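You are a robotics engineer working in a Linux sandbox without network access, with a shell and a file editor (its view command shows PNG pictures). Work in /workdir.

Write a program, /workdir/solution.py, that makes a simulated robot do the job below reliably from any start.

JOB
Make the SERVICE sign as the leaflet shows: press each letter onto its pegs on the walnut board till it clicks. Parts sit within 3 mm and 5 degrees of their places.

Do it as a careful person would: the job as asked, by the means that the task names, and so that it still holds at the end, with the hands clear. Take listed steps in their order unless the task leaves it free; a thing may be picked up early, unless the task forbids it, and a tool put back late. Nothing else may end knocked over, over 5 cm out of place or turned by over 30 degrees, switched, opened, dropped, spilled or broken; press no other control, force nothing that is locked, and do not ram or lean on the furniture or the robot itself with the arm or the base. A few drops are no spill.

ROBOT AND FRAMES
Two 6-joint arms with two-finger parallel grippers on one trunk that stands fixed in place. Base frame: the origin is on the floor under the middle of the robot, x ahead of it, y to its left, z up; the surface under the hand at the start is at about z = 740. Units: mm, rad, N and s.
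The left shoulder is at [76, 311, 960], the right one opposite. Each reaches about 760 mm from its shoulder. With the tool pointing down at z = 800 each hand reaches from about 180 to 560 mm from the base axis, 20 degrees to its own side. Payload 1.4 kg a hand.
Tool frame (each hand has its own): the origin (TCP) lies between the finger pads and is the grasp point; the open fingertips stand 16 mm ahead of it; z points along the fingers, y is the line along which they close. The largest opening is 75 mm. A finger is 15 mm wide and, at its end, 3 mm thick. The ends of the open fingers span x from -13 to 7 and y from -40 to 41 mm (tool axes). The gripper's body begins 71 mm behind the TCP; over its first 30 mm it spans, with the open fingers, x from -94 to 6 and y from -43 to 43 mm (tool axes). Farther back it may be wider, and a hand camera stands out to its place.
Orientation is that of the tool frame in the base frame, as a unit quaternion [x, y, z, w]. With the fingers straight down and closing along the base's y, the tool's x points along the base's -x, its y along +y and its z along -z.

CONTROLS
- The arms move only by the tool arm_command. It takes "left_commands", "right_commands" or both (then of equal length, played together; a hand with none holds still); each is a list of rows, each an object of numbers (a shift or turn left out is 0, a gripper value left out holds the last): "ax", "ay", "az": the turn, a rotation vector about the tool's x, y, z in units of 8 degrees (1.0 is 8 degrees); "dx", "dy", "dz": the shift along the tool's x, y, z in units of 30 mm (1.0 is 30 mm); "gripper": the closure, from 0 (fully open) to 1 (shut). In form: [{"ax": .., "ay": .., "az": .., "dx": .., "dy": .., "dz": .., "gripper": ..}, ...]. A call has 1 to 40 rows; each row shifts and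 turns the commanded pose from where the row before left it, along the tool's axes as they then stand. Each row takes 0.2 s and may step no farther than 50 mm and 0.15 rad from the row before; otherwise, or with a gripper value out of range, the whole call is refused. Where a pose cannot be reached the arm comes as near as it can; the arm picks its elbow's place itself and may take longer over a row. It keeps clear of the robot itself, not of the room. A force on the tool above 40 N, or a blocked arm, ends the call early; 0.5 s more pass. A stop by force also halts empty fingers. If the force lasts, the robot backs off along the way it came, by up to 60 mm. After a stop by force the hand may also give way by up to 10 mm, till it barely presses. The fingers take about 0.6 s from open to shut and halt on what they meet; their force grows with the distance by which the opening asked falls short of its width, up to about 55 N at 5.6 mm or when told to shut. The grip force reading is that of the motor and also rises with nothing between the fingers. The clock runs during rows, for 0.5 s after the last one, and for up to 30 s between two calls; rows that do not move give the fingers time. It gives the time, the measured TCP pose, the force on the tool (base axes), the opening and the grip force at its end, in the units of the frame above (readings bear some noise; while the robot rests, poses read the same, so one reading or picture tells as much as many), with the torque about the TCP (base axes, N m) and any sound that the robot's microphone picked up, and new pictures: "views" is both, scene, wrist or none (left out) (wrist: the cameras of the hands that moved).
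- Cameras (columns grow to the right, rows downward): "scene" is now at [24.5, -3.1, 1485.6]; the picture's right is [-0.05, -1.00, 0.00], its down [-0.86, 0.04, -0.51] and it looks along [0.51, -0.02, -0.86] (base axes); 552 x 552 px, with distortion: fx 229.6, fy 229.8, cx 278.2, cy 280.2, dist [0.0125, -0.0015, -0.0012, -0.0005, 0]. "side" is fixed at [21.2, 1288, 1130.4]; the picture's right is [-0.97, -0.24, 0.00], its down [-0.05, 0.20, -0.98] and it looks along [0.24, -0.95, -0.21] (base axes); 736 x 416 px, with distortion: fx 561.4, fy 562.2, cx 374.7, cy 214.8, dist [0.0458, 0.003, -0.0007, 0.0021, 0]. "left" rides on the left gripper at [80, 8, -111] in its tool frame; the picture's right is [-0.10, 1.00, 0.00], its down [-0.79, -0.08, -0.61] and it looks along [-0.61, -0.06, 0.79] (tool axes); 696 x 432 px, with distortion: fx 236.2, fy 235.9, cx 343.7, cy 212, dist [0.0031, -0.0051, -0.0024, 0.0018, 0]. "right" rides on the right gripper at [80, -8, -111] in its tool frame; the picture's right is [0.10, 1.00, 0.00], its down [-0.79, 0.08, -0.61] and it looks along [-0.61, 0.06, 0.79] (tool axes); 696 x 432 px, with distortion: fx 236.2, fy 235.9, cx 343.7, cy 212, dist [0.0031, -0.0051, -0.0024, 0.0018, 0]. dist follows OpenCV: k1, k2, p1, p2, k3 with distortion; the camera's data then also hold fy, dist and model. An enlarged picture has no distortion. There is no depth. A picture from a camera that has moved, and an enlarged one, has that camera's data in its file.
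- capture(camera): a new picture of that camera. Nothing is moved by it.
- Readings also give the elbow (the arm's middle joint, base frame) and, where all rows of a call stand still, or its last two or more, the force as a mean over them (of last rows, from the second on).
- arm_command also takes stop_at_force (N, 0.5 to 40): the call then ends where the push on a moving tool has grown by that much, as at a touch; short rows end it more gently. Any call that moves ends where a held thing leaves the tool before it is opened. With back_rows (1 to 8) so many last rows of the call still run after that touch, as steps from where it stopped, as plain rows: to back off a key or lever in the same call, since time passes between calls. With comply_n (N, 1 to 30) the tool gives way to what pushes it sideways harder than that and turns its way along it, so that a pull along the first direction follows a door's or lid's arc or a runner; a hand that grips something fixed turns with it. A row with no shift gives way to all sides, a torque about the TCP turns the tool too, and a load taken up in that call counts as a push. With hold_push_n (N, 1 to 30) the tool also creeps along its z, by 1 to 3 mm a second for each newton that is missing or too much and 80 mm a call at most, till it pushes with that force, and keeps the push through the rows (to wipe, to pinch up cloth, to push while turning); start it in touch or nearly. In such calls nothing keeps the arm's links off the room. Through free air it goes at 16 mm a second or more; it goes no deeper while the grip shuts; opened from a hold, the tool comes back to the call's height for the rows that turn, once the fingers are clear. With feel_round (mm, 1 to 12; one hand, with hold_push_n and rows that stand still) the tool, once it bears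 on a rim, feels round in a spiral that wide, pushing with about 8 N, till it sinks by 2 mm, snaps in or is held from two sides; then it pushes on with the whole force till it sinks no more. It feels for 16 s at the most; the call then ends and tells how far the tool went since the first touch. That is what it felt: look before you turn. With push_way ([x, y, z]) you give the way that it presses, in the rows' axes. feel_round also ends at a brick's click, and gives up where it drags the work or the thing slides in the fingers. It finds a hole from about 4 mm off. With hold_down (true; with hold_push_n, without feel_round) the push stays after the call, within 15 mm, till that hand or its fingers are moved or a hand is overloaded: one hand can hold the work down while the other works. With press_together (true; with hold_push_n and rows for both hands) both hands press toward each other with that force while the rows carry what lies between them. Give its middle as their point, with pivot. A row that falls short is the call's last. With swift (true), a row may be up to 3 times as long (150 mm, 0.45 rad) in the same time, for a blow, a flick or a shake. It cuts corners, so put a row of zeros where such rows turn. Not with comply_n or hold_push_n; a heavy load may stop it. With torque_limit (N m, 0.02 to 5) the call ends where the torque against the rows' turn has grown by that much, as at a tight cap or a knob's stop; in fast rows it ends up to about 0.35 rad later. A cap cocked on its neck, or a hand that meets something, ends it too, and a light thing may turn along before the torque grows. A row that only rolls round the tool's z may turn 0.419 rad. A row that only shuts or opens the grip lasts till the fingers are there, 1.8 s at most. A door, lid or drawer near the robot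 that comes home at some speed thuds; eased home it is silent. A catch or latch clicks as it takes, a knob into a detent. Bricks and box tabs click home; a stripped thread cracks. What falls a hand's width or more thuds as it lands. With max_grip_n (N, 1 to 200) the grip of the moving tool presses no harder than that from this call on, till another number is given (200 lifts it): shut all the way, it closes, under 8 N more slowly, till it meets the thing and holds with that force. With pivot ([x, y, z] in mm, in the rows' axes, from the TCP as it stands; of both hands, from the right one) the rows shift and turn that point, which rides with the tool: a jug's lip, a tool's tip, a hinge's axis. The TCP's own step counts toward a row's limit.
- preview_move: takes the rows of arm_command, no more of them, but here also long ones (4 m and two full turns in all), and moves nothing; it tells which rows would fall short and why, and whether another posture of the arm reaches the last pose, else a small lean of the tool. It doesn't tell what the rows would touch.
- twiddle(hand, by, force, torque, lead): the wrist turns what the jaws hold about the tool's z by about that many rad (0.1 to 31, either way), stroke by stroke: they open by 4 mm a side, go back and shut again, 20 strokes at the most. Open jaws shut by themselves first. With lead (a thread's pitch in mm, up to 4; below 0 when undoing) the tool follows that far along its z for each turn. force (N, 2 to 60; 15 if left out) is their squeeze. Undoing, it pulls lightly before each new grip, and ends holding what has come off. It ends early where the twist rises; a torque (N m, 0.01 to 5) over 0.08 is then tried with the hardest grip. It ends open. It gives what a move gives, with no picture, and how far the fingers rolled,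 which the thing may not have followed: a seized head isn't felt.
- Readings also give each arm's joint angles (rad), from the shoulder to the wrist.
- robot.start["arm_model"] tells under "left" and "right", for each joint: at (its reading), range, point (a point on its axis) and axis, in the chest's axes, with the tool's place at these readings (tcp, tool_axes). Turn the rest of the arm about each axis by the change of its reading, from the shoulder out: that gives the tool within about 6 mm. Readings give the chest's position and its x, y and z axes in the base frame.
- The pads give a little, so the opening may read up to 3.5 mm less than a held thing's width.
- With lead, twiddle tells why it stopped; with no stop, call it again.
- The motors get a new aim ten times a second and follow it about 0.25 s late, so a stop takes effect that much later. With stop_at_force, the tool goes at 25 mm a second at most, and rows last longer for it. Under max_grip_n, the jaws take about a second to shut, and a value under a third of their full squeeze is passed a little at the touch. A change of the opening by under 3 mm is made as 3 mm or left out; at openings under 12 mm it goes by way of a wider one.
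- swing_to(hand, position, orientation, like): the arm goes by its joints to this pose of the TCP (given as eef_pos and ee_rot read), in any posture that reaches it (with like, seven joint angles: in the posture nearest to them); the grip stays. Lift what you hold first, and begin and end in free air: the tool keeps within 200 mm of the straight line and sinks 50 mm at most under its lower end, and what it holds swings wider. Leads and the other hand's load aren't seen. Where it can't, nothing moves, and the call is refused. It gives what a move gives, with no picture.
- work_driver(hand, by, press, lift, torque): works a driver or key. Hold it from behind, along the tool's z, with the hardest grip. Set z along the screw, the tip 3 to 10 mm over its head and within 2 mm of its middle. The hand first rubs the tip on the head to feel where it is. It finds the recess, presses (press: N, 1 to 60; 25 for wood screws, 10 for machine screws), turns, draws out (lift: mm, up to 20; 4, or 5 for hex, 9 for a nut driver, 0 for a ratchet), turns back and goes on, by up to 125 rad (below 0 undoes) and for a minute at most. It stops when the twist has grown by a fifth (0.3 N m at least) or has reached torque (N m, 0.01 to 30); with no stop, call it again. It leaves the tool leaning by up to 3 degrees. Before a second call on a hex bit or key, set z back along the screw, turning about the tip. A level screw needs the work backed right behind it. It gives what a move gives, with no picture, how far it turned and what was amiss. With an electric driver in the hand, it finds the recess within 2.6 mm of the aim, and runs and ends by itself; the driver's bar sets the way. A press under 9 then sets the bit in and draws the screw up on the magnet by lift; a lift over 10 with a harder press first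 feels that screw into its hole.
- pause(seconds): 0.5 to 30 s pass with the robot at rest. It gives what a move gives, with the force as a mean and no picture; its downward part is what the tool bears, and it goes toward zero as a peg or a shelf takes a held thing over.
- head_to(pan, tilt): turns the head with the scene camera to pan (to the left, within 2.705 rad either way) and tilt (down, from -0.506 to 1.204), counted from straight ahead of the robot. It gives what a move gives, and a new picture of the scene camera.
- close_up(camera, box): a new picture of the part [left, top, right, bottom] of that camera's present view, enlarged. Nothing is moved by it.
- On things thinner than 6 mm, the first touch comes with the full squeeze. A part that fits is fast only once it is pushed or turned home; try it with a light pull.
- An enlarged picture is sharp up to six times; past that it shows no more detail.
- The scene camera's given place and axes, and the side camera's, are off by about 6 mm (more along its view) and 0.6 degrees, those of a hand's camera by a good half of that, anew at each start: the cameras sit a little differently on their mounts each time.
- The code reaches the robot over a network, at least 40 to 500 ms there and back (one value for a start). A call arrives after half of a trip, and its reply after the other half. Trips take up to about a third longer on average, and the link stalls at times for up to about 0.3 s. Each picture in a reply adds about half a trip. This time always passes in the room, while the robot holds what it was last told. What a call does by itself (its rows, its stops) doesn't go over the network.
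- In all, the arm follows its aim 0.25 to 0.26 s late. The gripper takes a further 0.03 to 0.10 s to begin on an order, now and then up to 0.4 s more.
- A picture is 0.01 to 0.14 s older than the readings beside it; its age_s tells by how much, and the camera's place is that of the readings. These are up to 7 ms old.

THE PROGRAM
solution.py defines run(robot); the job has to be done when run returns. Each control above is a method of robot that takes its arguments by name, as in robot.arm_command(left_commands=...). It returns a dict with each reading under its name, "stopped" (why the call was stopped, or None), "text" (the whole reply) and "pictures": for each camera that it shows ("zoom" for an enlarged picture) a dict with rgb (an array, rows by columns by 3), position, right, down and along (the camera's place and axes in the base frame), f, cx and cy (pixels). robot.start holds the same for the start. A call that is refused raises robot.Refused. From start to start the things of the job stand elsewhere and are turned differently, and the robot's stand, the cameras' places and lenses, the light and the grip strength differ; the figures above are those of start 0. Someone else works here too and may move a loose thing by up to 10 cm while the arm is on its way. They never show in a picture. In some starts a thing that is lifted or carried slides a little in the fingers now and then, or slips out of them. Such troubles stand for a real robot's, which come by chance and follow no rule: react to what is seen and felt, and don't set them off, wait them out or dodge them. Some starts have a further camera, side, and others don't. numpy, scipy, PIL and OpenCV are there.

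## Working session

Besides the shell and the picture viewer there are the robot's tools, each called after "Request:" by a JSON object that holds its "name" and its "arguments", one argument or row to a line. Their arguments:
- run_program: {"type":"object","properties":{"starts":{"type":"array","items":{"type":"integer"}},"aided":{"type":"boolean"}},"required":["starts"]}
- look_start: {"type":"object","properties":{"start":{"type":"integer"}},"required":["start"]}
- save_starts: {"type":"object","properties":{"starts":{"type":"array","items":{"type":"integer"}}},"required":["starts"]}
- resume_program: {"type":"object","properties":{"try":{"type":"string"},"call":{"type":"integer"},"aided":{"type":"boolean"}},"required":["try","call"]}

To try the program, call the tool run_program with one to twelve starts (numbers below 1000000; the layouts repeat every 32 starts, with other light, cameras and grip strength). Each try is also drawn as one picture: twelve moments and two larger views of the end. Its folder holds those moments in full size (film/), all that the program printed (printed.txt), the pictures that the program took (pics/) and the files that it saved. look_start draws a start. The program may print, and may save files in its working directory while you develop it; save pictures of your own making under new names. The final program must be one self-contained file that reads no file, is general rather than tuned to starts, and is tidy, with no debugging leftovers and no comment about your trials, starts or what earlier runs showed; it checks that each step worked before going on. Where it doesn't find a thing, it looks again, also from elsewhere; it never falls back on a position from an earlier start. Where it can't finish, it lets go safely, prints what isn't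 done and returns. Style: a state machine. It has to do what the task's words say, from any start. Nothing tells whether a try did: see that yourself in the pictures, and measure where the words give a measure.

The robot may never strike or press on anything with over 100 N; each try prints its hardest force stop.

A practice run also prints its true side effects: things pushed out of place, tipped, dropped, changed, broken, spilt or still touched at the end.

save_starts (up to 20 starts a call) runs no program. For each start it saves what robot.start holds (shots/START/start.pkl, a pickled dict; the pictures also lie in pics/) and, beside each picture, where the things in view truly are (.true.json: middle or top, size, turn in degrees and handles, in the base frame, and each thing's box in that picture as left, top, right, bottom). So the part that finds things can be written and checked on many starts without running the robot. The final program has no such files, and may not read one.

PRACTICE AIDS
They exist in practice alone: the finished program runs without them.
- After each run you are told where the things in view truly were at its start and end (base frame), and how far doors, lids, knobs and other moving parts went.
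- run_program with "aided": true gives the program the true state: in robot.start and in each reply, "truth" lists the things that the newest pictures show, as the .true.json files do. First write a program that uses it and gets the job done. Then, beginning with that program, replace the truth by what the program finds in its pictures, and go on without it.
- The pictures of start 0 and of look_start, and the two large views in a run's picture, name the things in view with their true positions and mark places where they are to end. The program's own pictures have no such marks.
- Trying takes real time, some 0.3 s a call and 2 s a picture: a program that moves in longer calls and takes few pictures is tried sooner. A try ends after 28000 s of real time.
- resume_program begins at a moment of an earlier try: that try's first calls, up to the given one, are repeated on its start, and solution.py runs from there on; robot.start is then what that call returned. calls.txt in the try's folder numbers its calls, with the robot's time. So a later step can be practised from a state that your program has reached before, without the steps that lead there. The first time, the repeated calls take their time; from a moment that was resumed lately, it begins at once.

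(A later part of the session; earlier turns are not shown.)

```bash
cd /workdir; cat src/p5_find.py src/p6_arm.py
```

```text
# ---------------------------------------------------------------- finding things

AREA = (150, -720), (1000, 720)  # corners of the part of the room that is mapped


def seat(index):
    """Frame of a letter that is home, in the board's frame."""
    return shift(PLACES[index][1], 0, SEAT_HEIGHT)


def peg_edges(pegs, eye):
    """Points on the outlines of the pegs' bright caps as seen from the eye."""
    feet = np.c_[pegs, np.zeros(len(pegs))]
    ray = unit(feet + (0, 0, PEG_HEIGHT) - eye)[:, None]
    side = unit(np.cross(ray, (0, 0, 1)))
    angles = radians(np.arange(15, 360, 30))[:, None]
    normals = np.cos(angles) * side + np.sin(angles) * np.cross(side, ray)
    rings = unit(normals * (1, 1, 0))[:, :, None] * PEG_RINGS[:, :1] + PEG_RINGS[:, 1:] * (0, 0, 1)
    outermost = (rings * normals[:, :, None]).sum(-1).argmax(-1)
    points = np.take_along_axis(rings, outermost[..., None, None], 2)[:, :, 0] + feet[:, None]
    return Edges.of(*(part.reshape(-1, 3) for part in (points, np.cross(normals, ray), normals)), BRASS)


def board_model(filled):
    """The edges of the board, of the letters at the filled places and of the pegs at the others."""
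    x, y = BOARD_HALF[:2]
    points, tangents, normals = edge_samples(np.array([(-x, -y), (x, -y), (x, y), (-x, y)]), 4.0)
    rim = Edges.of(points, tangents, normals, WALNUT)[np.abs(points[:, 1]) > 28]
    pegs = np.array([peg for i, place in enumerate(PLACES) if i not in filled for peg in place[2]])

    def model(eye):
        facing = (unit(eye - rim.points) * rim.normals).sum(1)
        wall = rim[facing > 0.15]
        parts = [rim[facing < -0.02], Edges.of(wall.points, wall.tangents, wall.normals, BRIGHT)]
        edges = Edges.join(parts + [peg_edges(pegs, eye)] if len(pegs) else parts)
        for i in filled:
            back, shape = inverse(seat(i)), SHAPES[PLACES[i][0]]
            edges = edges[~shape.hides(apply(back, edges.points), apply(back, eye[None])[0])]
        return Edges.join([edges] + [SHAPES[PLACES[i][0]].rim.moved(seat(i)) for i in filled])
    return model


class Chart:
    """Pictures laid flat on a level plane: rows run along the base's y, columns along its x."""
    CELL = 2.0

    def __init__(self, views, low, high, height):
        self.low, self.height, self.views = np.array(low, float), height, views
        self.points = lattice(*(np.arange(a, b, self.CELL) for a, b in zip(low, high))) + (0, 0, height)
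        self.channels = np.zeros(self.points.shape[:2] + (4,), np.float32)
        self.source = np.zeros(self.points.shape[:2], int)
        best = np.zeros(self.points.shape[:2])
        for index, view in enumerate(views):
            local = apply(inverse(view.pose), self.points)
            pixels = view.pixels(local)
            quality = np.minimum(view.margin(pixels), 60) * view.focal[0] * (local[..., 2] > 20) * view.shows(pixels)
            better = quality > best
            self.channels[better] = view.sample(view.channels, pixels)[better]
            self.source[better], best[better] = index, quality[better]
        self.seen = best > 0

    def cell(self, point):
        """Row and column of a point."""
        index = np.rint((np.asarray(point)[..., :2] - self.low) / self.CELL).astype(int)
        return tuple(np.moveaxis(np.clip(index[..., ::-1], 0, np.array(self.seen.shape) - 1), -1, 0))

    def patches(self, mask):
        """The base-frame points of each connected patch of a mask, largest first."""
        count, labels, stats, _ = cv2.connectedComponentsWithStats(np.uint8(mask & self.seen))
        order = 1 + np.argsort(-stats[1:, cv2.CC_STAT_AREA])
        return [self.points[labels == i][:, :2] for i in order[:8]]

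    def strokes(self):
        """How much each cell stands out as part of something bright and narrow, from 0 to 1."""
        light = -self.channels[..., DARK]
        light = np.where(self.seen, light, np.median(light[self.seen]))
        ground = cv2.morphologyEx(cv2.medianBlur(light, 5), cv2.MORPH_OPEN, disc(22 / self.CELL))
        return np.clip((light - cv2.blur(ground, (15, 15)) - 0.25) / 0.7, 0, 1) * self.seen


def disc(radius):
    return cv2.getStructuringElement(cv2.MORPH_ELLIPSE, (2 * int(radius) + 1,) * 2)


def standardised(rows):
    return unit(rows - rows.mean(-1, keepdims=True))


class Stencils:
    """Every shape at every turn, to be laid over a chart."""
    HALF, PLAY = 25, 10

    def __init__(self):
        steps = np.arange(-self.HALF, self.HALF + 1) * Chart.CELL
        grid = lattice(steps, steps)
        self.inside = np.linalg.norm(grid, axis=-1) <= steps[-1]
        self.points = grid[self.inside]
        self.kinds, self.yaws = list(SHAPES), radians(np.arange(0, 360, 6))
        turned = grid @ about(2, self.yaws)[:, None]
        masks = [[cv2.GaussianBlur(np.float32(m), (0, 0), 0.8)[self.inside] for m in SHAPES[kind].covers(turned)]
                 for kind in self.kinds]
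        self.masks = standardised(np.array(masks))

    def match(self, strokes, row, column):
        """Near this cell, the best (score, kind, yaw, row, column) of each kind, best first."""
        size = self.HALF + self.PLAY
        patch = cv2.getRectSubPix(strokes, (2 * size + 1,) * 2, (float(column), float(row)))
        windows = np.lib.stride_tricks.sliding_window_view(patch, self.inside.shape)[..., self.inside]
        scores = self.masks @ standardised(windows.reshape(-1, len(self.points))).T
        found = []
        for kind, table in zip(self.kinds, scores):
            yaw, i, j = np.unravel_index(table.argmax(), (len(self.yaws),) + windows.shape[:2])
            found.append((table.max(), kind, self.yaws[yaw], row + i - self.PLAY, column + j - self.PLAY))
        return sorted(found, reverse=True)

    def likeness(self, view, frame, kind):
        """Correlation of the picture with the shape's face at this frame in the camera's frame."""
        pixels = view.pixels(apply(frame, self.points))
        shown = view.shows(pixels)
        light = view.sample(view.channels, pixels)[shown, BRIGHT]
        face = SHAPES[kind].covers(self.points)[shown]
        if face.sum() < 40:
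            return 0.0
        top = np.median(light[face])
        return standardised(np.clip(light, 0.75 * top, top)) @ standardised(face * 1.0)


STENCILS = Stencils()


@dataclass(eq=False)
class Letter:
    kind: str
    frame: np.ndarray
    face_down: bool = False

    @property
    def shape(self):
        return SHAPES[self.kind]

    @property
    def name(self):
        return self.kind[-1]

    @property
    def turned(self):
        return self.face_down or self.kind == 'lying I'

    @property
    def middle(self):
        return self.frame[:3, 3]

    @property
    def box(self):
        return self.frame @ shift(z=-self.shape.half[2]), self.shape.half


def find_letters(chart, spread):
    """The letters that a chart shows, in the base frame; spread is how far off their height and tilt may be."""
    strokes = np.float32(chart.strokes())
    density = cv2.GaussianBlur(strokes, (0, 0), 16 / chart.CELL)
    peaks = (density == cv2.dilate(density, disc(8))) & (density > 0.08)
    found = []
    for row, column in np.argwhere(peaks):
        guesses = STENCILS.match(strokes, row, column)
        for score, kind, yaw, i, j in guesses[:3]:
            if score < max(0.62, guesses[0][0] - 0.12):
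                break
            cell = chart.cell(chart.low + chart.CELL * np.array([j, i]))
            view, point = chart.views[chart.source[cell]], chart.points[cell]
            ray = point - view.pose[:3, 3]
            point = point + ray / ray[2] * (SHAPES[kind].thickness - 19)
            guess = inverse(view.pose) @ pose(about(2, yaw), point)
            result = fit(view, guess, SHAPES[kind].edges, spread, 4.0)
            likeness = STENCILS.likeness(view, result.frame, kind)
            if result.share > 0.6 and likeness > 0.7:
                found.append((likeness + 0.3 * result.share, Letter(kind, view.pose @ result.frame)))
    letters = []
    for score, letter in sorted(found, key=lambda pair: -pair[0]):
        if all(np.linalg.norm((letter.middle - other.middle)[:2]) > 32 for other in letters):
            letters.append(letter)
    return letters


def find_board(chart):
    """Rough frame of the board: the reddish oblong of its size. None if there is none."""
    redness = cv2.medianBlur(chart.channels[..., WALNUT].copy(), 5)
    mask = np.uint8(redness > np.median(redness[chart.seen]) + 0.45)
    mask = cv2.morphologyEx(cv2.morphologyEx(mask, cv2.MORPH_CLOSE, disc(6)), cv2.MORPH_OPEN, disc(14))
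    for patch in chart.patches(mask > 0):
        middle, sizes, angle = cv2.minAreaRect(np.float32(patch))
        if abs(max(sizes) - 2 * BOARD_HALF[0]) < 80 and abs(min(sizes) - 2 * BOARD_HALF[1]) < 40:
            yaw = radians(angle + 90 * (sizes[1] > sizes[0])) % np.pi - np.pi
            return pose(about(2, yaw), (*middle, BOARD_Z))
    return None


def find_leaflet(chart):
    """The box round the leaflet, which leans back from its foot on the table. None if there is none."""
    light = -chart.channels[..., DARK]
    mask = np.uint8(light > np.median(light[chart.seen]) + 0.4)
    mask = cv2.morphologyEx(cv2.morphologyEx(mask, cv2.MORPH_CLOSE, disc(1)), cv2.MORPH_OPEN, disc(2))
    for patch in chart.patches(mask > 0):
        columns = np.unique(patch[:, 1])
        foot = np.array([(patch[patch[:, 1] == y, 0].min(), y) for y in columns])
        best = np.zeros(len(foot), bool)
        for slope in np.linspace(-0.6, 0.6, 121):
            depth = foot[:, 0] - slope * foot[:, 1]
            on_line = np.abs(depth - np.sort(depth)[len(depth) // 3]) < 4
            best = on_line if on_line.sum() > best.sum() else best
        if best.sum() > 100 and abs(np.ptp(foot[best, 1]) - 2 * LEAFLET_HALF[1]) < 110:
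            slope, depth = np.polyfit(foot[best, 1], foot[best, 0], 1)
            y = (foot[best, 1].min() + foot[best, 1].max()) / 2
            frame = pose(about(2, -np.arctan(slope)) @ about(1, LEAFLET_LEAN), (depth + slope * y, y, TABLE_Z))
            if np.ptp(patch[:, 0]) > 60 and frame[0, 3] > 450:
                return frame @ shift(LEAFLET_HALF[0] - 6, 0, LEAFLET_HALF[2]), LEAFLET_HALF + (0, 15, 10)
    return None


def find_spots(chart, letters):
    """Points of the table's plane that have only bare table top, or one of these letters, around them."""
    colour = cv2.blur(chart.channels, (3, 3))
    middle = np.abs(chart.points[..., 1]) < 400
    usual = np.median(colour[middle & chart.seen], 0)
    alike = (np.abs(colour - usual)[..., [WALNUT, DARK]] < (0.2, 0.5)).all(-1) & chart.seen
    bare = cv2.morphologyEx(np.uint8(alike), cv2.MORPH_CLOSE, disc(2))
    for letter in letters:
        cv2.circle(bare, [int(v) for v in chart.cell(letter.middle)[::-1]], int(66 / chart.CELL), 1, -1)
    grid = lattice(np.arange(250, 660, 30.0), np.arange(-570, 571, 30.0)).reshape(-1, 3)
    return grid[cv2.distanceTransform(bare, cv2.DIST_L2, 5)[chart.cell(grid)] * chart.CELL > 60]


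def shows_holes(view, frame, x, z):
    """Whether the I at this frame in the camera's frame shows its two dark holes along the line (x, z)."""
    spots = np.array([[(x, y + along, z) for along in (-1, 0, 1)] for y in (-20, 20, -30, -10, 10, 30)])
    light = view.sample(view.rgb, view.pixels(apply(frame, spots))).mean((1, 2))
    note('holes', light)
    return light[:2].mean() < 0.8 * light[2:].mean()


def track_letter(view, frame, shape, steps, spread):
    """Fit of a letter that should be near this frame in the camera's frame."""
    guesses = slide(view, frame, shape.edges(inverse(frame)[:3, 3]), steps, 2.0, 6)
    fits = [fit(view, guess, shape.edges, spread, 3.0, frame) for guess in guesses]
    return max(fits, key=lambda one: one.share - 0.01 * np.sum((offset(frame, one.frame) / spread) ** 2))


def track_board(view, frame, filled, slack):
    """Fit of the board that should be within slack (mm) of this frame in the camera's frame."""
    model, spread = board_model(filled), np.r_[[slack] * 3, [slack / 300] * 3]
    edges = model(inverse(frame)[:3, 3])
    steps = grid_steps((slack, slack / 6), (slack, slack / 8), (slack / 2, slack / 2), yaw=(slack / 160, slack / 1000))
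    guess = slide(view, frame, edges, steps, 1.5 + slack / 8)[0]
    if slack > 10:
        guess = fit(view, guess, lambda eye: edges[edges.channels != BRASS], spread, slack / 3).frame
        guess = slide(view, guess, edges, grid_steps((slack, 1.0), (4, 2)), 1.5)[0]
    return fit(view, guess, model, spread, 3.0)


def measure_board(views):
    """The board's frame from the head camera's pictures, and the error of that camera's pose that it reveals."""
    rough = find_board(Chart(views, *AREA, BOARD_Z))
    if rough is None:
        raise Setback('the board is not seen')
    view = views[2]
    result = track_board(view, inverse(view.pose) @ rough, (), 24)
    note('head board', result.share)
    if result.share < 0.5:
        raise Setback('the board is not seen clearly')
    upright = view.pose.copy()
    upright[:3, :3] = level(view.pose @ result.frame, 0)[:3, :3] @ result.frame[:3, :3].T
    ray = (upright @ result.frame)[:3, 3] - upright[:3, 3]
    upright[:3, 3] += ray * (BOARD_Z - upright[2, 3] - ray[2]) / ray[2]
    return level(upright @ result.frame, BOARD_Z), inverse(view.pose) @ upright


def find_again(view, letter, slack):
    """The kind and the fit of a letter that should lie within slack (mm) of its frame; None if it does not."""
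    flat = grid_steps((slack, 2), (slack, 2), (slack / 3, slack / 3), yaw=(0.15, 0.05)), 0.04
    tilted = grid_steps((slack, 3), (slack, 3), (12, 6), (0.36, 0.18), (0.36, 0.18), (0.12, 0.12)), 0.2
    found = []
    for steps, tilt in (flat, tilted):
        for kind in (kind for kind in SHAPES if kind[-1] == letter.name):
            guess = inverse(view.pose) @ letter.frame @ shift(z=SHAPES[kind].thickness - letter.shape.thickness)
            result = track_letter(view, guess, SHAPES[kind], steps, (20, 20, slack / 3, tilt, tilt, 0.3))
            likeness = STENCILS.likeness(view, result.frame, kind)
            note('letter', kind, round(result.share, 2), round(likeness, 2), offset(guess, result.frame) * DEG)
            near = np.all(np.abs(offset(guess, result.frame)[:3]) < (slack + 12, slack + 12, 24))
            if result.share > 0.72 and likeness > 0.6 and near:
                found.append((result.share + likeness, kind, result))
        found.sort(key=lambda one: -one[0])
        if found and found[0][0] > 1.6:
            break
    return found[0][1:] if found else None


# ---------------------------------------------------------------- the arms

OPEN, EMPTY = 75.0, 8.0  # fingers that shut to less than EMPTY hold nothing
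FINGER_EDGE = np.array([(-21.8, 0, -3), (-5.3, 0, 16.1), (6, 0, 16), (6, 2.7, 16), (6, 7.5, -11), (6, 11.2, -20)])
FINGER_PROFILE = np.array([(6, 3, 16), (-5.3, 3, 16), (6, 5, 4), (-16, 5, 4), (6, 8, -10), (-27, 8, -10),
                           (6, 13, -25), (-34, 13, -25)])  # x, thickness, z


def finger_corners(opening):
    """Corner points of each of the two fingers, in the tool's frame."""
    one = np.vstack([FINGER_PROFILE * (1, 0, 1), FINGER_PROFILE]) + (0, opening / 2, 0)
    return one, one * (1, -1, 1)


def finger_edges():
    """The outline of the open fingers as their hand camera sees it."""
    corners = FINGER_EDGE + (0, OPEN / 2, 0)
    normals = [(0, -1, 0), (0, -1, 0), (0, 0, 1), (0, 1, 0), (0, 1, 0)]
    parts = []
    for a, b, normal, count in zip(corners, corners[1:], normals, (10, 5, 3, 10, 8)):
        points = a + np.outer((np.arange(count) + 1) / (count + 1), b - a)
        for mirror in ((1, 1, 1), (1, -1, 1)):
            tangents, outward = (np.tile(v * np.array(mirror), (count, 1)) for v in (unit(b - a), normal))
            parts.append(Edges.of(points * mirror, tangents, outward, DARK))
    return Edges.join(parts)


def eased(count):
    """Shares of a way in so many steps, starting and ending slowly."""
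    t = np.arange(1, count + 1) / count
    return t - 0.7 * np.sin(2 * np.pi * t) / (2 * np.pi)


class Arm:
    """One arm with its camera, and a running estimate of how its readings differ from the truth.

    The estimate holds six joint zeros, a step of the arm's base and a step of the tool that is
    valid near the latest look only. All poses that go in and out are true ones, except for
    `reading` and `aim`.
    """
    STIFFNESS = np.array([75e3, 75e3, 70e3, 13e3, 13e3, 13e3])  # N mm per rad
    LOCAL = np.r_[[1.5] * 3, radians([0.4] * 3)]
    SPREAD = np.r_[radians([1.2, 1.5, 1.5, 2, 2, 3]), 8, 8, 5, radians([0.4] * 3), LOCAL]

    def __init__(self, robot, side, sounds):
        """sounds is the set that takes in what the microphone picks up."""
        self.robot, self.side, self.reply = robot, side, robot.start
        self.kin = Kinematics(robot.start, side)
        self.aim, self.sounds = self.reading, sounds
        self.adrift = False  # whether the aim is known only roughly, as after a stop
        self.held = None  # the frame of the letter in the fingers, in the tool's frame
        self.lens = View(robot.start['pictures'][side] if side in robot.start['pictures']
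                         else robot.capture(camera=side)['pictures'][side])
        self.mount = inverse(self.reading) @ self.lens.pose
        self.errors, self.covariance = np.zeros(18), np.diag(self.SPREAD ** 2)
        self.looked_at = self.kin.joints(self.reading)[0]
        self.home = pose(about(2, 1.3 * SIDES[side]) @ DOWN, self.kin.base + (60, 220 * SIDES[side], 40))

    # -- readings

    @property
    def reading(self):
        rotation = Rotation.from_quat(self.reply[self.side + '_ee_rot']).as_matrix()
        return pose(rotation, self.reply[self.side + '_eef_pos'])

    @property
    def opening(self):
        return self.reply[self.side + '_opening']

    @property
    def force(self):
        return np.array(self.reply[self.side + '_contact_force'])

    @property
    def tool(self):
        return self.tool_at(self.kin.joints(self.reading)[0], self.errors)

    def stand(self, errors):
        return nudge(shift(*self.kin.base), errors[6:12]) @ shift(*-self.kin.base)

    def tool_at(self, q, errors):
        return nudge(self.stand(errors) @ self.kin.forward(q + errors[:6]), errors[12:])

    def joints_for(self, tools):
        """Joint readings at true poses, and the least room left to a limit there, roughly in mm."""
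        local = inverse(nudge(np.eye(4), self.errors[12:]))
        q, stretch = self.kin.joints(inverse(self.stand(self.errors)) @ tools @ local)
        q = q - self.errors[:6]
        room = np.minimum(q - self.kin.limits[:, 0], self.kin.limits[:, 1] - q).min(-1)
        return q, np.minimum(np.minimum(stretch, 120 * (q[..., 2] - self.kin.crook - 0.15)), 150 * room)

    def reading_for(self, tools):
        return self.kin.forward(self.joints_for(tools)[0])

    # -- looking

    def picture(self, points=None, border=14):
        """A picture of the hand camera, enlarged to these base-frame points, with the fingers masked."""
        camera = self.tool @ self.mount
        box = None if points is None else self.lens.box(apply(inverse(camera), points), border)
        if box is None:
            view = View(self.robot.capture(camera=self.side)['pictures'][self.side])
        else:
            view = View(self.robot.close_up(camera=self.side, box=box)['pictures']['zoom'])
        view.pose = camera
        for finger in finger_corners(self.opening):
            view.hide(apply(inverse(self.mount), finger))
        return view

    def find_fingers(self):
        """Measure where the camera sits on the hand, from the outline of the open fingers."""
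        edges, nominal = finger_edges(), inverse(self.mount)
        box = self.lens.box(apply(nominal, edges.points), 26)
        view = View(self.robot.close_up(camera=self.side, box=box)['pictures']['zoom'])
        guess = slide(view, nominal, edges, grid_steps((9, 1), (8, 1), (9, 3)), 1.0)[0]
        result = fit(view, guess, lambda eye: edges, np.r_[2.5, 2.5, 3.5, radians([0.25] * 3)], 2.0, nominal)
        if result.share > 0.7:
            self.mount = inverse(result.frame)
        return result.share > 0.7

    def learn(self, result, believed, spread):
        """Take in a fit of a thing that is believed to be at a frame within a spread; returns its best frame."""
        q = self.kin.joints(self.reading)[0]
        keep = np.r_[np.ones(12), np.full(6, 0.98 * np.exp(-np.linalg.norm(q - self.looked_at) / 1.5))]
        self.looked_at, start = q, self.errors * keep
        covariance = self.covariance * np.outer(keep, keep) + np.diag((1 - keep ** 2) * self.SPREAD ** 2)
        doubt = np.diag(np.asarray(spread, float) ** 2)
        noise = doubt + np.linalg.inv(result.information + np.diag([1e-3] * 3 + [10.0] * 3))

        def miss(errors):
            return offset(believed, self.tool_at(q, errors) @ self.mount @ result.frame)

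        errors = start
        for _ in range(3):
            now = miss(errors)
            slopes = np.stack([(miss(errors + probe) - now) / 1e-5 for probe in 1e-5 * np.eye(18)], 1)
            gain = covariance @ slopes.T @ np.linalg.inv(slopes @ covariance @ slopes.T + noise)
            errors = start - gain @ (now + slopes @ (start - errors))
        self.errors, self.covariance = errors, (np.eye(18) - gain @ slopes) @ covariance
        return nudge(believed, doubt @ np.linalg.solve(noise, miss(errors)))

    # -- moving

    def follow(self, aims, opening=None, lag=60):
        """Send the arm through these aims, one row each. It has to end within lag (mm) of the last."""
        rows = []
        for before, aim in zip([self.aim, *aims], aims):
            step = offset(before, aim)
            values = np.r_[step[:3] / 30, np.degrees(step[3:]) / 8]
            rows.append(dict(zip(('dx', 'dy', 'dz', 'ax', 'ay', 'az'), values.tolist())))
        if opening is not None:
            rows[0]['gripper'] = float(np.clip(1 - opening / OPEN, 0, 1))
        for first in range(0, len(rows), 40):
            self.reply = self.robot.arm_command(**{self.side + '_commands': rows[first:first + 40]})
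            self.aim = aims[min(first + 40, len(rows)) - 1]
            self.sounds.update(sound for sound in ('snap', 'pop') if sound in str(self.reply.get('heard')))
            short = 'out of reach' in self.reply['text'] or distance(self.aim, self.reading)[0] > lag
            trouble = self.reply['stopped'] or short and 'it fell short'
            if trouble:
                self.aim, self.adrift = self.reading, True
            if self.held is not None and self.opening < EMPTY:
                self.held, trouble = None, 'the letter slipped out'
            if trouble:
                raise Setback(f'{self.side} arm: {trouble}')

    def line_to(self, aim, stride=25.0):
        step = offset(self.aim, aim)
        count = np.ceil(1.7 * max(np.linalg.norm(step[:3]) / stride, np.linalg.norm(step[3:]) / 0.13, 0.01))
        return [nudge(self.aim, share * step) for share in eased(int(count))]

    def corrected(self, target, gain=1.0):
        """The aim, changed by as much as the tool is off this target."""
        return nudge(self.aim, gain * offset(self.reading, self.reading_for(target)))

    def move(self, target, opening=None, stride=25.0):
        self.follow(self.line_to(self.corrected(target), stride), opening)

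    def settle(self, target, tolerance, tries=4):
        """Work the tool onto a target against the joints' friction, which is strongest up and down."""
        for _ in range(tries):
            apart = np.linalg.norm((self.tool - target)[:3, 3] * (1, 1, 0.4))
            if apart < tolerance and distance(self.tool, target)[1] < tolerance / 60:
                break
            self.follow(self.line_to(self.corrected(target, 0.85), 8))

    def sink(self, target, near, patience=3, stride=3.0):
        """Lower the tool onto a target in short steps that keep it right over it and bear only lightly on
        what it meets. Ends near the target or where the tool sinks no more; returns the height that is left."""
        deepest = min((self.aim - self.reading)[2, 3], 0) - 25
        height = lowest = (self.tool - target)[2, 3]
        stalls = 0
        while height > near and stalls < patience:
            resting = self.force[2] > 2.5 or (self.aim - self.reading)[2, 3] < deepest
            self.follow(self.line_to(self.corrected(raised(target, max(height - stride * (not resting), 0)), 0.9), 4))
            height = (self.tool - target)[2, 3]
            stalls = 0 if height < lowest - 1 else stalls + (resting or self.force[2] > 1.6)
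            lowest = min(lowest, height)
            note('   sink', (self.tool - target)[:3, 3], self.force)
        return height

    def grip(self, opening):
        self.follow([self.aim] * 2, opening)

    def wait(self, seconds):
        self.follow([self.aim] * int(seconds / 0.2))

    def anchor(self):
        """In free air, set the aim to a known pose again."""
        aim, self.adrift = self.reading, False
        self.reply = self.robot.swing_to(hand=self.side, position=aim[:3, 3].tolist(),
                                         orientation=Rotation.from_matrix(aim[:3, :3]).as_quat().tolist(),
                                         like=list(self.reply[self.side + '_joint angles']))
        self.aim = self.reading if self.reply['stopped'] else aim

    def give(self, q, point):
        """How far each joint's aim has to lie beyond it per newton that a point of the tool pushes down."""
        heights = apply(self.kin.forward(q + 1e-5 * np.eye(7, 6)), point[None])[:, 0, 2]
        return (heights[6] - heights[:6]) / 1e-5 / self.STIFFNESS

    def press(self, point):
        """Push straight down with a point of the tool, harder and harder till something snaps or the arm
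        gives way, and ease off. Returns whether the push got to its full force."""
        rest, load, touch = self.kin.joints(self.aim)[0], 0.0, self.reading
        give = self.give(self.kin.joints(self.reading)[0], point)
        while 'snap' not in self.sounds and self.force[2] < 30 and load < 44:
            if distance(touch, self.reading)[0] > (9 if self.force[2] > 25 else 13):
                break
            more = np.clip(28 - self.force[2], 2, 12 if load < 12 else 4)
            self.follow(self.kin.forward(rest + np.outer(load + more * eased(3), give)), lag=200)
            load += more
            note('   press', round(load, 1), self.tool[:3, 3], self.force)
        firm = self.force[2] > 25
        self.follow(self.kin.forward(rest + np.outer(load * (1 - eased(8)), give)))
        return firm
```

```bash
cd /workdir; cat src/p7_plan.py
```

```text
# ---------------------------------------------------------------- planning

HOVER = 55.0       # height over a grip from which the hand looks, and at which letters travel
PITCHES = (-24, -12, 0, 10, 20, 28, 35, 42, 48)
STEEP_PITCHES = (-32, 52, 56)
TURN_OVER = (-28, 44)
SAG, SLIDE = 8.0, 14.0  # how far a travelling tool may hang below its way, and a letter below its hold
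ARCHES = sorted(((out, 0, up) for up in (0, 12, 25, 40, 60, 85, 120) for out in (0, -30, 30, -70, 70, 120)),
                key=lambda arch: np.hypot(0.6 * arch[0], arch[2]))


@dataclass(frozen=True)
class Grip:
    """Where the fingers meet a letter, in its frame, and the direction in which they close.

    Only a snug grip serves to put the letter on its pegs. In a rough one it may turn as the fingers shut.
    """
    x: float
    y: float
    degrees: float
    width: float
    style: str = 'snug'
    gap: float = 9.0

    @property
    def opening(self):
        return min(self.width + 2 * self.gap, OPEN)

    @property
    def cost(self):
        return {'snug': 0, 'tight': 1.5, 'rough': 2 + self.width / 100}[self.style]

    def tool(self, thickness, flipped, pitch):
        """The tool's pose in the letter's frame, with the fingers leaning away from the camera by pitch."""
        lean = about(1, -radians(pitch)) @ DOWN
        x, z = np.meshgrid(np.linspace(0, 1, 12), np.linspace(-14, 16, 31))
        pad = np.stack([6 - x * (11.3 + 0.86 * (16 - z)), 0 * x, z], -1).reshape(-1, 3) @ lean.T
        floor = min(np.interp(pitch, (48, 56), (3, 10)), thickness - 7)
        height = floor - thickness - pad[:, 2].min()
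        touching = pad[pad[:, 2] + height < 0, 0]
        heading = pose(about(2, radians(self.degrees - 90 + 180 * flipped)), (self.x, self.y, 0))
        return heading @ pose(lean, (-touching.mean(), 0, height))


GRIPS = {
    'S': [Grip(-0.3, 15, 32, 46), Grip(0.3, -15, 32, 46), Grip(0, 0, 90, 72, 'tight')],
    'E': [Grip(-2, 0, 0, 40), Grip(0, 0, 90, 72, 'tight')],
    'R': [Grip(-0.8, 13, 0, 47.4), Grip(-16, 0, 90, 72, 'tight')],
    'V': [Grip(16.8, 24, -14.7, 14, gap=4.5), Grip(-16.8, 24, 14.7, 14, gap=4.5)],
    'I': [Grip(0, 0, 0, 14), Grip(0, 0, 90, 72, 'tight')],
    'C': [Grip(-17.5, 0, 0, 14), Grip(0, 0, 90, 71.6, 'tight')],
    'lying I': [Grip(0, 0, 0, 19), Grip(0, 0, 90, 72, 'tight')],
}

# Where the fingertips press a letter home: (x, y, directions of the line between them, their opening).
ANY_WAY = range(0, 180, 15)
PRESSES = {'S': (0, 0, ANY_WAY, 0), 'E': (-1, 0, ANY_WAY, 0), 'R': (-10, -3, ANY_WAY, 0), 'V': (0, 13, [0], 25),
           'I': (0, 0, ANY_WAY, 0), 'C': (-8.75, -14.5, [114, 121, 128], 31)}


def rough_grips(shape):
    """Grips right across a letter, from all sides, wherever its two walls are fairly square to the fingers."""
    for degrees in range(0, 180, 8):
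        heading = about(2, radians(degrees))
        rim = shape.rim.moved(pose(heading.T))
        for along in range(-28, 29, 7):
            apart = np.abs(rim.points[:, 1] - along)
            walls, band = rim[apart < 4], rim.points[apart < 13, 0]
            order = np.argsort(walls.points[:, 0])
            if len(order) < 4 or np.ptp(band) > 65:
                continue
            if min(-walls.normals[order[:2], 0].max(), walls.normals[order[-2:], 0].min()) > 0.81:
                x, y, _ = heading @ ((band.min() + band.max()) / 2, along, 0)
                yield Grip(x, y, degrees, np.ptp(band), 'rough', 7)


@dataclass
class Hold:
    """A way to hold a letter: the tool's pose in the letter's frame."""
    arm: Arm
    grip: Grip
    flipped: bool
    pitch: float
    tool: np.ndarray

    @property
    def effort(self):
        return 1 + self.grip.cost + (self.pitch / 60) ** 2


@dataclass
class Leg:
    """One pick of a letter; it ends on the table at `stage` or, without one, on the board or turned over."""
    letter: Letter
    hold: Hold
    stage: np.ndarray
    cost: float


def hand_points(side, opening):
    """Points on the hand in the tool's frame, each with the room that it needs."""
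    fingers = np.vstack(finger_corners(opening))
    body = [(x, y, z) for x, z in ((-60, -42), (-94, -60), (6, -60), (-94, -100), (6, -100), (-94, -140))
            for y in (-45, -15, 15, 45)]
    camera = [(x, 8 * SIDES[side] + y, z) for x, z in ((64, -103), (86, -103), (99, -117), (80, -131))
              for y in (-22, 0, 22)]
    return np.vstack([fingers, body, camera]), np.r_[[2.0] * len(fingers), [7.0] * len(body), [4.0] * len(camera)]


class Room:
    """Boxes that the arms keep clear of."""

    def __init__(self, boxes):
        self.backs = inverse(np.array([frame for frame, _ in boxes]))
        self.halves = np.array([half for _, half in boxes])

    def gaps(self, points):
        local = np.einsum('bij,...j->...bi', self.backs[:, :3, :3], points) + self.backs[:, :3, 3]
        beyond = np.abs(local) - self.halves
        return (np.linalg.norm(np.maximum(beyond, 0), axis=-1) + np.minimum(beyond.max(-1), 0)).min(-1)

    def clearance(self, arm, tools, opening, load=np.zeros((0, 3))):
        """For each tool pose, the least spare room round the arm, the hand and points of its load."""
        points, needs = hand_points(arm.side, opening)
        hand = apply(tools, np.vstack([points, load]))
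        hand = np.minimum(self.gaps(hand), hand[..., 2] - TABLE_Z) - np.r_[needs, [3.0] * len(load)]
        q = arm.joints_for(tools)[0]
        as_read = Room([STAND]).gaps(apply(arm.kin.forward(q), points)) - needs - 7
        elbow, joint, link = arm.kin.chain(q + arm.errors[:6])
        wrist = apply(link, np.array([(0, 0, 0), (-50, 0, -10), (-100, 0, 0)]))
        limbs = np.concatenate([wrist, np.stack([joint, (joint + elbow) / 2], -2)], -2)
        limbs = self.gaps(apply(arm.stand(arm.errors), limbs)) - 48
        return np.concatenate([hand, as_read, limbs], -1).min(-1)

    def admits(self, arm, tools, opening, hover, slack=0.0):
        """Whether the hand is clear of everything at these poses and on its way straight up from them."""
        way = np.array([raised(tools, height) for height in np.linspace(0, hover, 5)])
        return self.clearance(arm, way, opening).min() > -slack


def reach_cost(arm, tools, hover):
    room = np.minimum(arm.joints_for(tools)[1], arm.joints_for(raised(tools, hover))[1])
    return np.where(room > 3, 0.8 * np.exp(-np.abs(room) / 10) + 8 * np.exp(-np.abs(room) / 3), np.inf)


class Planner:
    """Finds the cheapest chain of picks that brings a letter to its place, or turns it over."""

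    def __init__(self, arms, room, letter, goal, failures):
        """goal is the letter's frame when it is home; failures are the holds that did not work on it."""
        self.arms, self.room, self.letter, self.failures = arms, room, letter, failures
        self.goal = None if letter.turned else goal
        self.holds = self.holds_with(GRIPS[letter.kind], PITCHES)

    def holds_with(self, grips, pitches):
        thickness = self.letter.shape.thickness
        return [Hold(arm, grip, flipped, pitch, grip.tool(thickness, flipped, pitch))
                for grip in grips for flipped in (False, True) for pitch in pitches for arm in self.arms]

    def effort(self, hold):
        alike = [one for one in self.failures if (one.arm, one.grip) == (hold.arm, hold.grip)]
        return hold.effort + sum(0.3 + 0.7 * (one.pitch == hold.pitch) for one in alike)

    def add_rough_holds(self):
        """For a letter that is hard to get at: add the best few rough holds that fit it where it lies."""
        grips = [*GRIPS[self.letter.kind], *rough_grips(self.letter.shape)]
        holds = self.holds_with(grips, PITCHES + STEEP_PITCHES)
        tools = self.letter.frame @ np.array([hold.tool for hold in holds])
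        reach = {arm: reach_cost(arm, tools, HOVER) for arm in self.arms}
        costs = np.array([reach[hold.arm][k] + self.effort(hold) for k, hold in enumerate(holds)])
        best = (holds[k] for k in np.argsort(costs) if np.isfinite(costs[k]))
        self.holds += islice((hold for hold in best if self.is_clear(hold, self.letter.frame)), 12)

    def sweep(self, hold, last):
        """The tool's poses in the letter's frame that a pick with this hold takes in."""
        if last and self.goal is None:
            return np.array([hold.grip.tool(self.letter.shape.thickness, hold.flipped, pitch) for pitch in TURN_OVER])
        return hold.tool[None]

    def is_clear(self, hold, frame, last=False):
        return self.room.admits(hold.arm, frame @ self.sweep(hold, last), hold.grip.opening, HOVER)

    def ending(self, hold):
        """What it costs to do the last pick with this hold."""
        if self.goal is None:
            return 0 if hold.grip.style == 'tight' and hold.pitch == 20 else np.inf
        tool = self.goal @ hold.tool
        if hold.grip.style != 'snug' or not self.room.admits(hold.arm, tool, hold.grip.width + 8, 30):
            return np.inf
        return reach_cost(hold.arm, tool, 30) + (hold.pitch / 26) ** 4

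    def costs(self, frames, last, usable):
        table = np.full((len(frames), len(self.holds)), np.inf)
        for k in np.flatnonzero(usable):
            hold = self.holds[k]
            table[:, k] = reach_cost(hold.arm, frames[:, None] @ self.sweep(hold, last), HOVER).max(1)
        return table

    def first_leg(self, stages, stage_costs):
        """The first pick of the best chain, or None; stages are frames at which the letter may be set down."""
        ending = np.array([self.ending(hold) for hold in self.holds])
        effort = np.array([self.effort(hold) for hold in self.holds])
        frames = np.concatenate([self.letter.frame[None], stages])
        final = self.costs(frames, True, np.isfinite(ending)) + ending + effort
        reach = self.costs(frames, False, np.ones(len(self.holds)))
        for _ in range(1500):
            chain, cost = self.cheapest(final, reach, effort, np.r_[np.inf, stage_costs])
            if not np.isfinite(cost):
                break
            blocked = [(i, k, last) for i, k, last in chain if not self.is_clear(self.holds[k], frames[i], last)]
            if not blocked:
                return Leg(self.letter, self.holds[chain[0][1]], frames[chain[1][0]] if chain[1:] else None, cost)
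            for i, k, last in blocked:
                (final if last else reach)[i, k] = np.inf
        return None

    @staticmethod
    def cheapest(final, reach, effort, parking):
        """The best chain of up to three picks, as (frame, hold, whether last) at each pick and set-down."""
        levels = [(final, None)]
        for _ in range(2):
            onward = reach + (levels[-1][0].min(1) + parking)[:, None]
            levels.append((reach + onward.min(0) + effort, onward.argmin(0)))
        best = int(np.argmin([table[0].min() for table, _ in levels]))
        chain, at = [], 0
        for table, stage in levels[best::-1]:
            k = table[at].argmin()
            chain.append((at, k, stage is None))
            if stage is not None:
                at = stage[k]
                chain.append((at, k, False))
        return chain, levels[best][0][0].min()


def fingertip(heading, pitch):
    """The tool's pose with the lowest point of its shut fingers at the origin, and that point of the tool."""
    tip = np.array([np.clip(pitch, -5.3, 6), 0, 16])
    return pose(about(2, heading) @ about(1, -radians(pitch)) @ DOWN) @ shift(*-tip), tip


def vantage(arms, room, point):
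    """The arm, and the pose of its tool, whose camera best sees a point."""
    options = []
    for arm, back, swing, pitch in product(arms, (0, 30, 60, 100), (0, -0.7, 0.7, -1.4, 1.4), (0, 20, 35, 48)):
        heading = np.arctan2(*(point - arm.kin.base)[1::-1]) + swing
        tool = pose(about(2, heading), point) @ shift(-back, 0, 75) @ fingertip(0, pitch)[0]
        options.append((reach_cost(arm, tool, 0) + back / 50 + abs(swing) / 3 + pitch / 100, arm, tool))
    for cost, arm, tool in sorted(options, key=lambda option: option[0]):
        if np.isfinite(cost) and room.clearance(arm, tool, OPEN) > 5:
            return arm, tool
    raise Setback('no hand gets near enough to look')


def plan_drag(arms, room, letter, spots):
    """How to hook the shut fingertips behind a wall of a letter and draw it towards one of these spots.
    Returns the arm, the tool's pose in the letter's frame, and the way."""
    shape, to_letter = letter.shape, letter.frame[:3, :3].T
    grid = lattice(np.arange(-45, 46, 1.5), np.arange(-54, 55, 1.5)).reshape(-1, 3) - (0, 0, 7)
    outline = apply(letter.frame, shape.rim.points[::3] - (0, 0, 3))
    finger = np.array([(x, y, z) for x in (-6, 0, 6.5) for y in (-4, 4) for z in (17, 13, 9)])
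    ways = (spots - letter.middle) * (1, 1, 0)
    options = []
    for way in sorted(ways[np.linalg.norm(ways, axis=1) > 50], key=np.linalg.norm)[:12]:
        way = unit(way) * min(np.linalg.norm(way), 80)
        if room.gaps(outline + np.linspace(0, way, 10)[:, None]).min() < min(room.gaps(outline).min() - 1, 3):
            continue
        ahead = about(2, np.array([-0.5, 0, 0.5])) @ to_letter @ unit(way)
        rays = shape.covers(grid[:, None, None] + ahead[:, None] * np.arange(4, 26, 2.0)[:, None])
        caught = rays.any(2).all(1) & ~rays[:, :, 0].any(1) & ~shape.covers(grid)
        points = grid[caught]
        slack = np.abs(np.cross(ahead[1], points)[:, 2]) / 30 + rays[caught, 1].argmax(1) / 20
        for arm, swing, pitch in product(arms, (0, -0.35, 0.35), (0, 20, 35, 48, 54, 57.5)):
            out = letter.middle - arm.kin.base
            tool = fingertip(np.arctan2(out[1], out[0]) + swing, pitch)[0]
            low = apply(tool, finger)
            fits = ~shape.covers(points[:, None] + low[low[:, 2] < 4] @ to_letter.T).any(1)
            tools = pose(position=apply(letter.frame, points[fits])) @ tool
            costs = reach_cost(arm, tools, HOVER) + reach_cost(arm, shift(*way) @ tools, HOVER) + slack[fits]
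            if fits.any():
                far = np.exp((np.linalg.norm((out + way)[:2]) - 640) / 30)
                options.append((costs.min() + far + pitch / 100, arm, tools[costs.argmin()], way))
    for cost, arm, tool, way in sorted(options, key=lambda option: option[0]):
        if np.isfinite(cost) and room.admits(arm, pose(position=np.linspace(0, way, 5)) @ tool, 0, HOVER):
            return arm, inverse(letter.frame) @ tool, way
    raise Setback(f'no hand can get at the {letter.kind}')


def press_pose(arm, room, frame, kind):
    """The tool's pose for pressing the letter at this frame, the point of it that touches, and the opening."""
    x, y, directions, opening = PRESSES[kind]
    options = []
    for degrees in (one + flip for one in directions for flip in (-90, 90)):
        for pitch in PITCHES:
            tool, tip = fingertip(radians(degrees), pitch)
            tool = frame @ shift(x, y) @ tool
            strain = np.linalg.norm(arm.give(arm.joints_for(tool)[0], tip)[3:])
            options.append((reach_cost(arm, tool, 20) + 150 * strain + 0.4 * distance(arm.tool, tool)[1], tool, tip))
    for cost, tool, tip in sorted(options, key=lambda option: option[0]):
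        if np.isfinite(cost) and room.clearance(arm, raised(tool, 6), opening) > 0:
            return tool, tip, opening
    raise Setback(f'the {arm.side} hand cannot reach the {kind} to press it')


def free_path(arm, room, target, opening, load):
    """Tool poses from here to the target: straight in the joints, or arched up and out to clear things."""
    start, end = arm.joints_for(arm.tool)[0], arm.joints_for(target)[0]

    def way(phases, arch):
        straight = arm.tool_at(start + np.outer(1 - np.cos(phases), end - start) / 2, arm.errors)
        return pose(position=np.outer(np.sin(phases), arch)) @ straight

    def spare(arch):
        tools = way(phases, arch)
        gap = np.minimum(*(room.clearance(arm, raised(tools, -sag), opening, load) for sag in (0, SAG)))
        from_ends = np.linalg.norm(tools[:, None, :3, 3] - tools[[0, -1], :3, 3], axis=-1)
        wanted = np.minimum((gap[[0, -1]] - 1.5 + 0.15 * np.maximum(from_ends - 10, 0)).min(1), 8)
        play = arm.joints_for(tools)[1]
        return min((gap - wanted).min(), 5 * (play.min() - min(play[0] - 0.5, play[-1] - 0.5, 3)))

    phases, best, best_spare = np.linspace(0, np.pi, 61), None, -np.inf
    for arch in ARCHES:
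        if best_spare < 0 and (now := spare(arch)) > best_spare:
            best, best_spare = arch, now
    tools = way(phases, best)
    steps = np.array([distance(a, b) for a, b in zip(tools, tools[1:])]) / (44, 0.13)
    turns = np.abs(np.diff(arm.joints_for(tools)[0][:, :3], axis=0)) / 0.13
    rows = np.r_[0, np.cumsum(np.c_[steps, turns].max(1) + 1e-6)]
    note('   arch', best, round(best_spare, 1))
    return way(np.interp(rows[-1] * eased(int(1.7 * rows[-1]) + 2), rows, phases), best)
```

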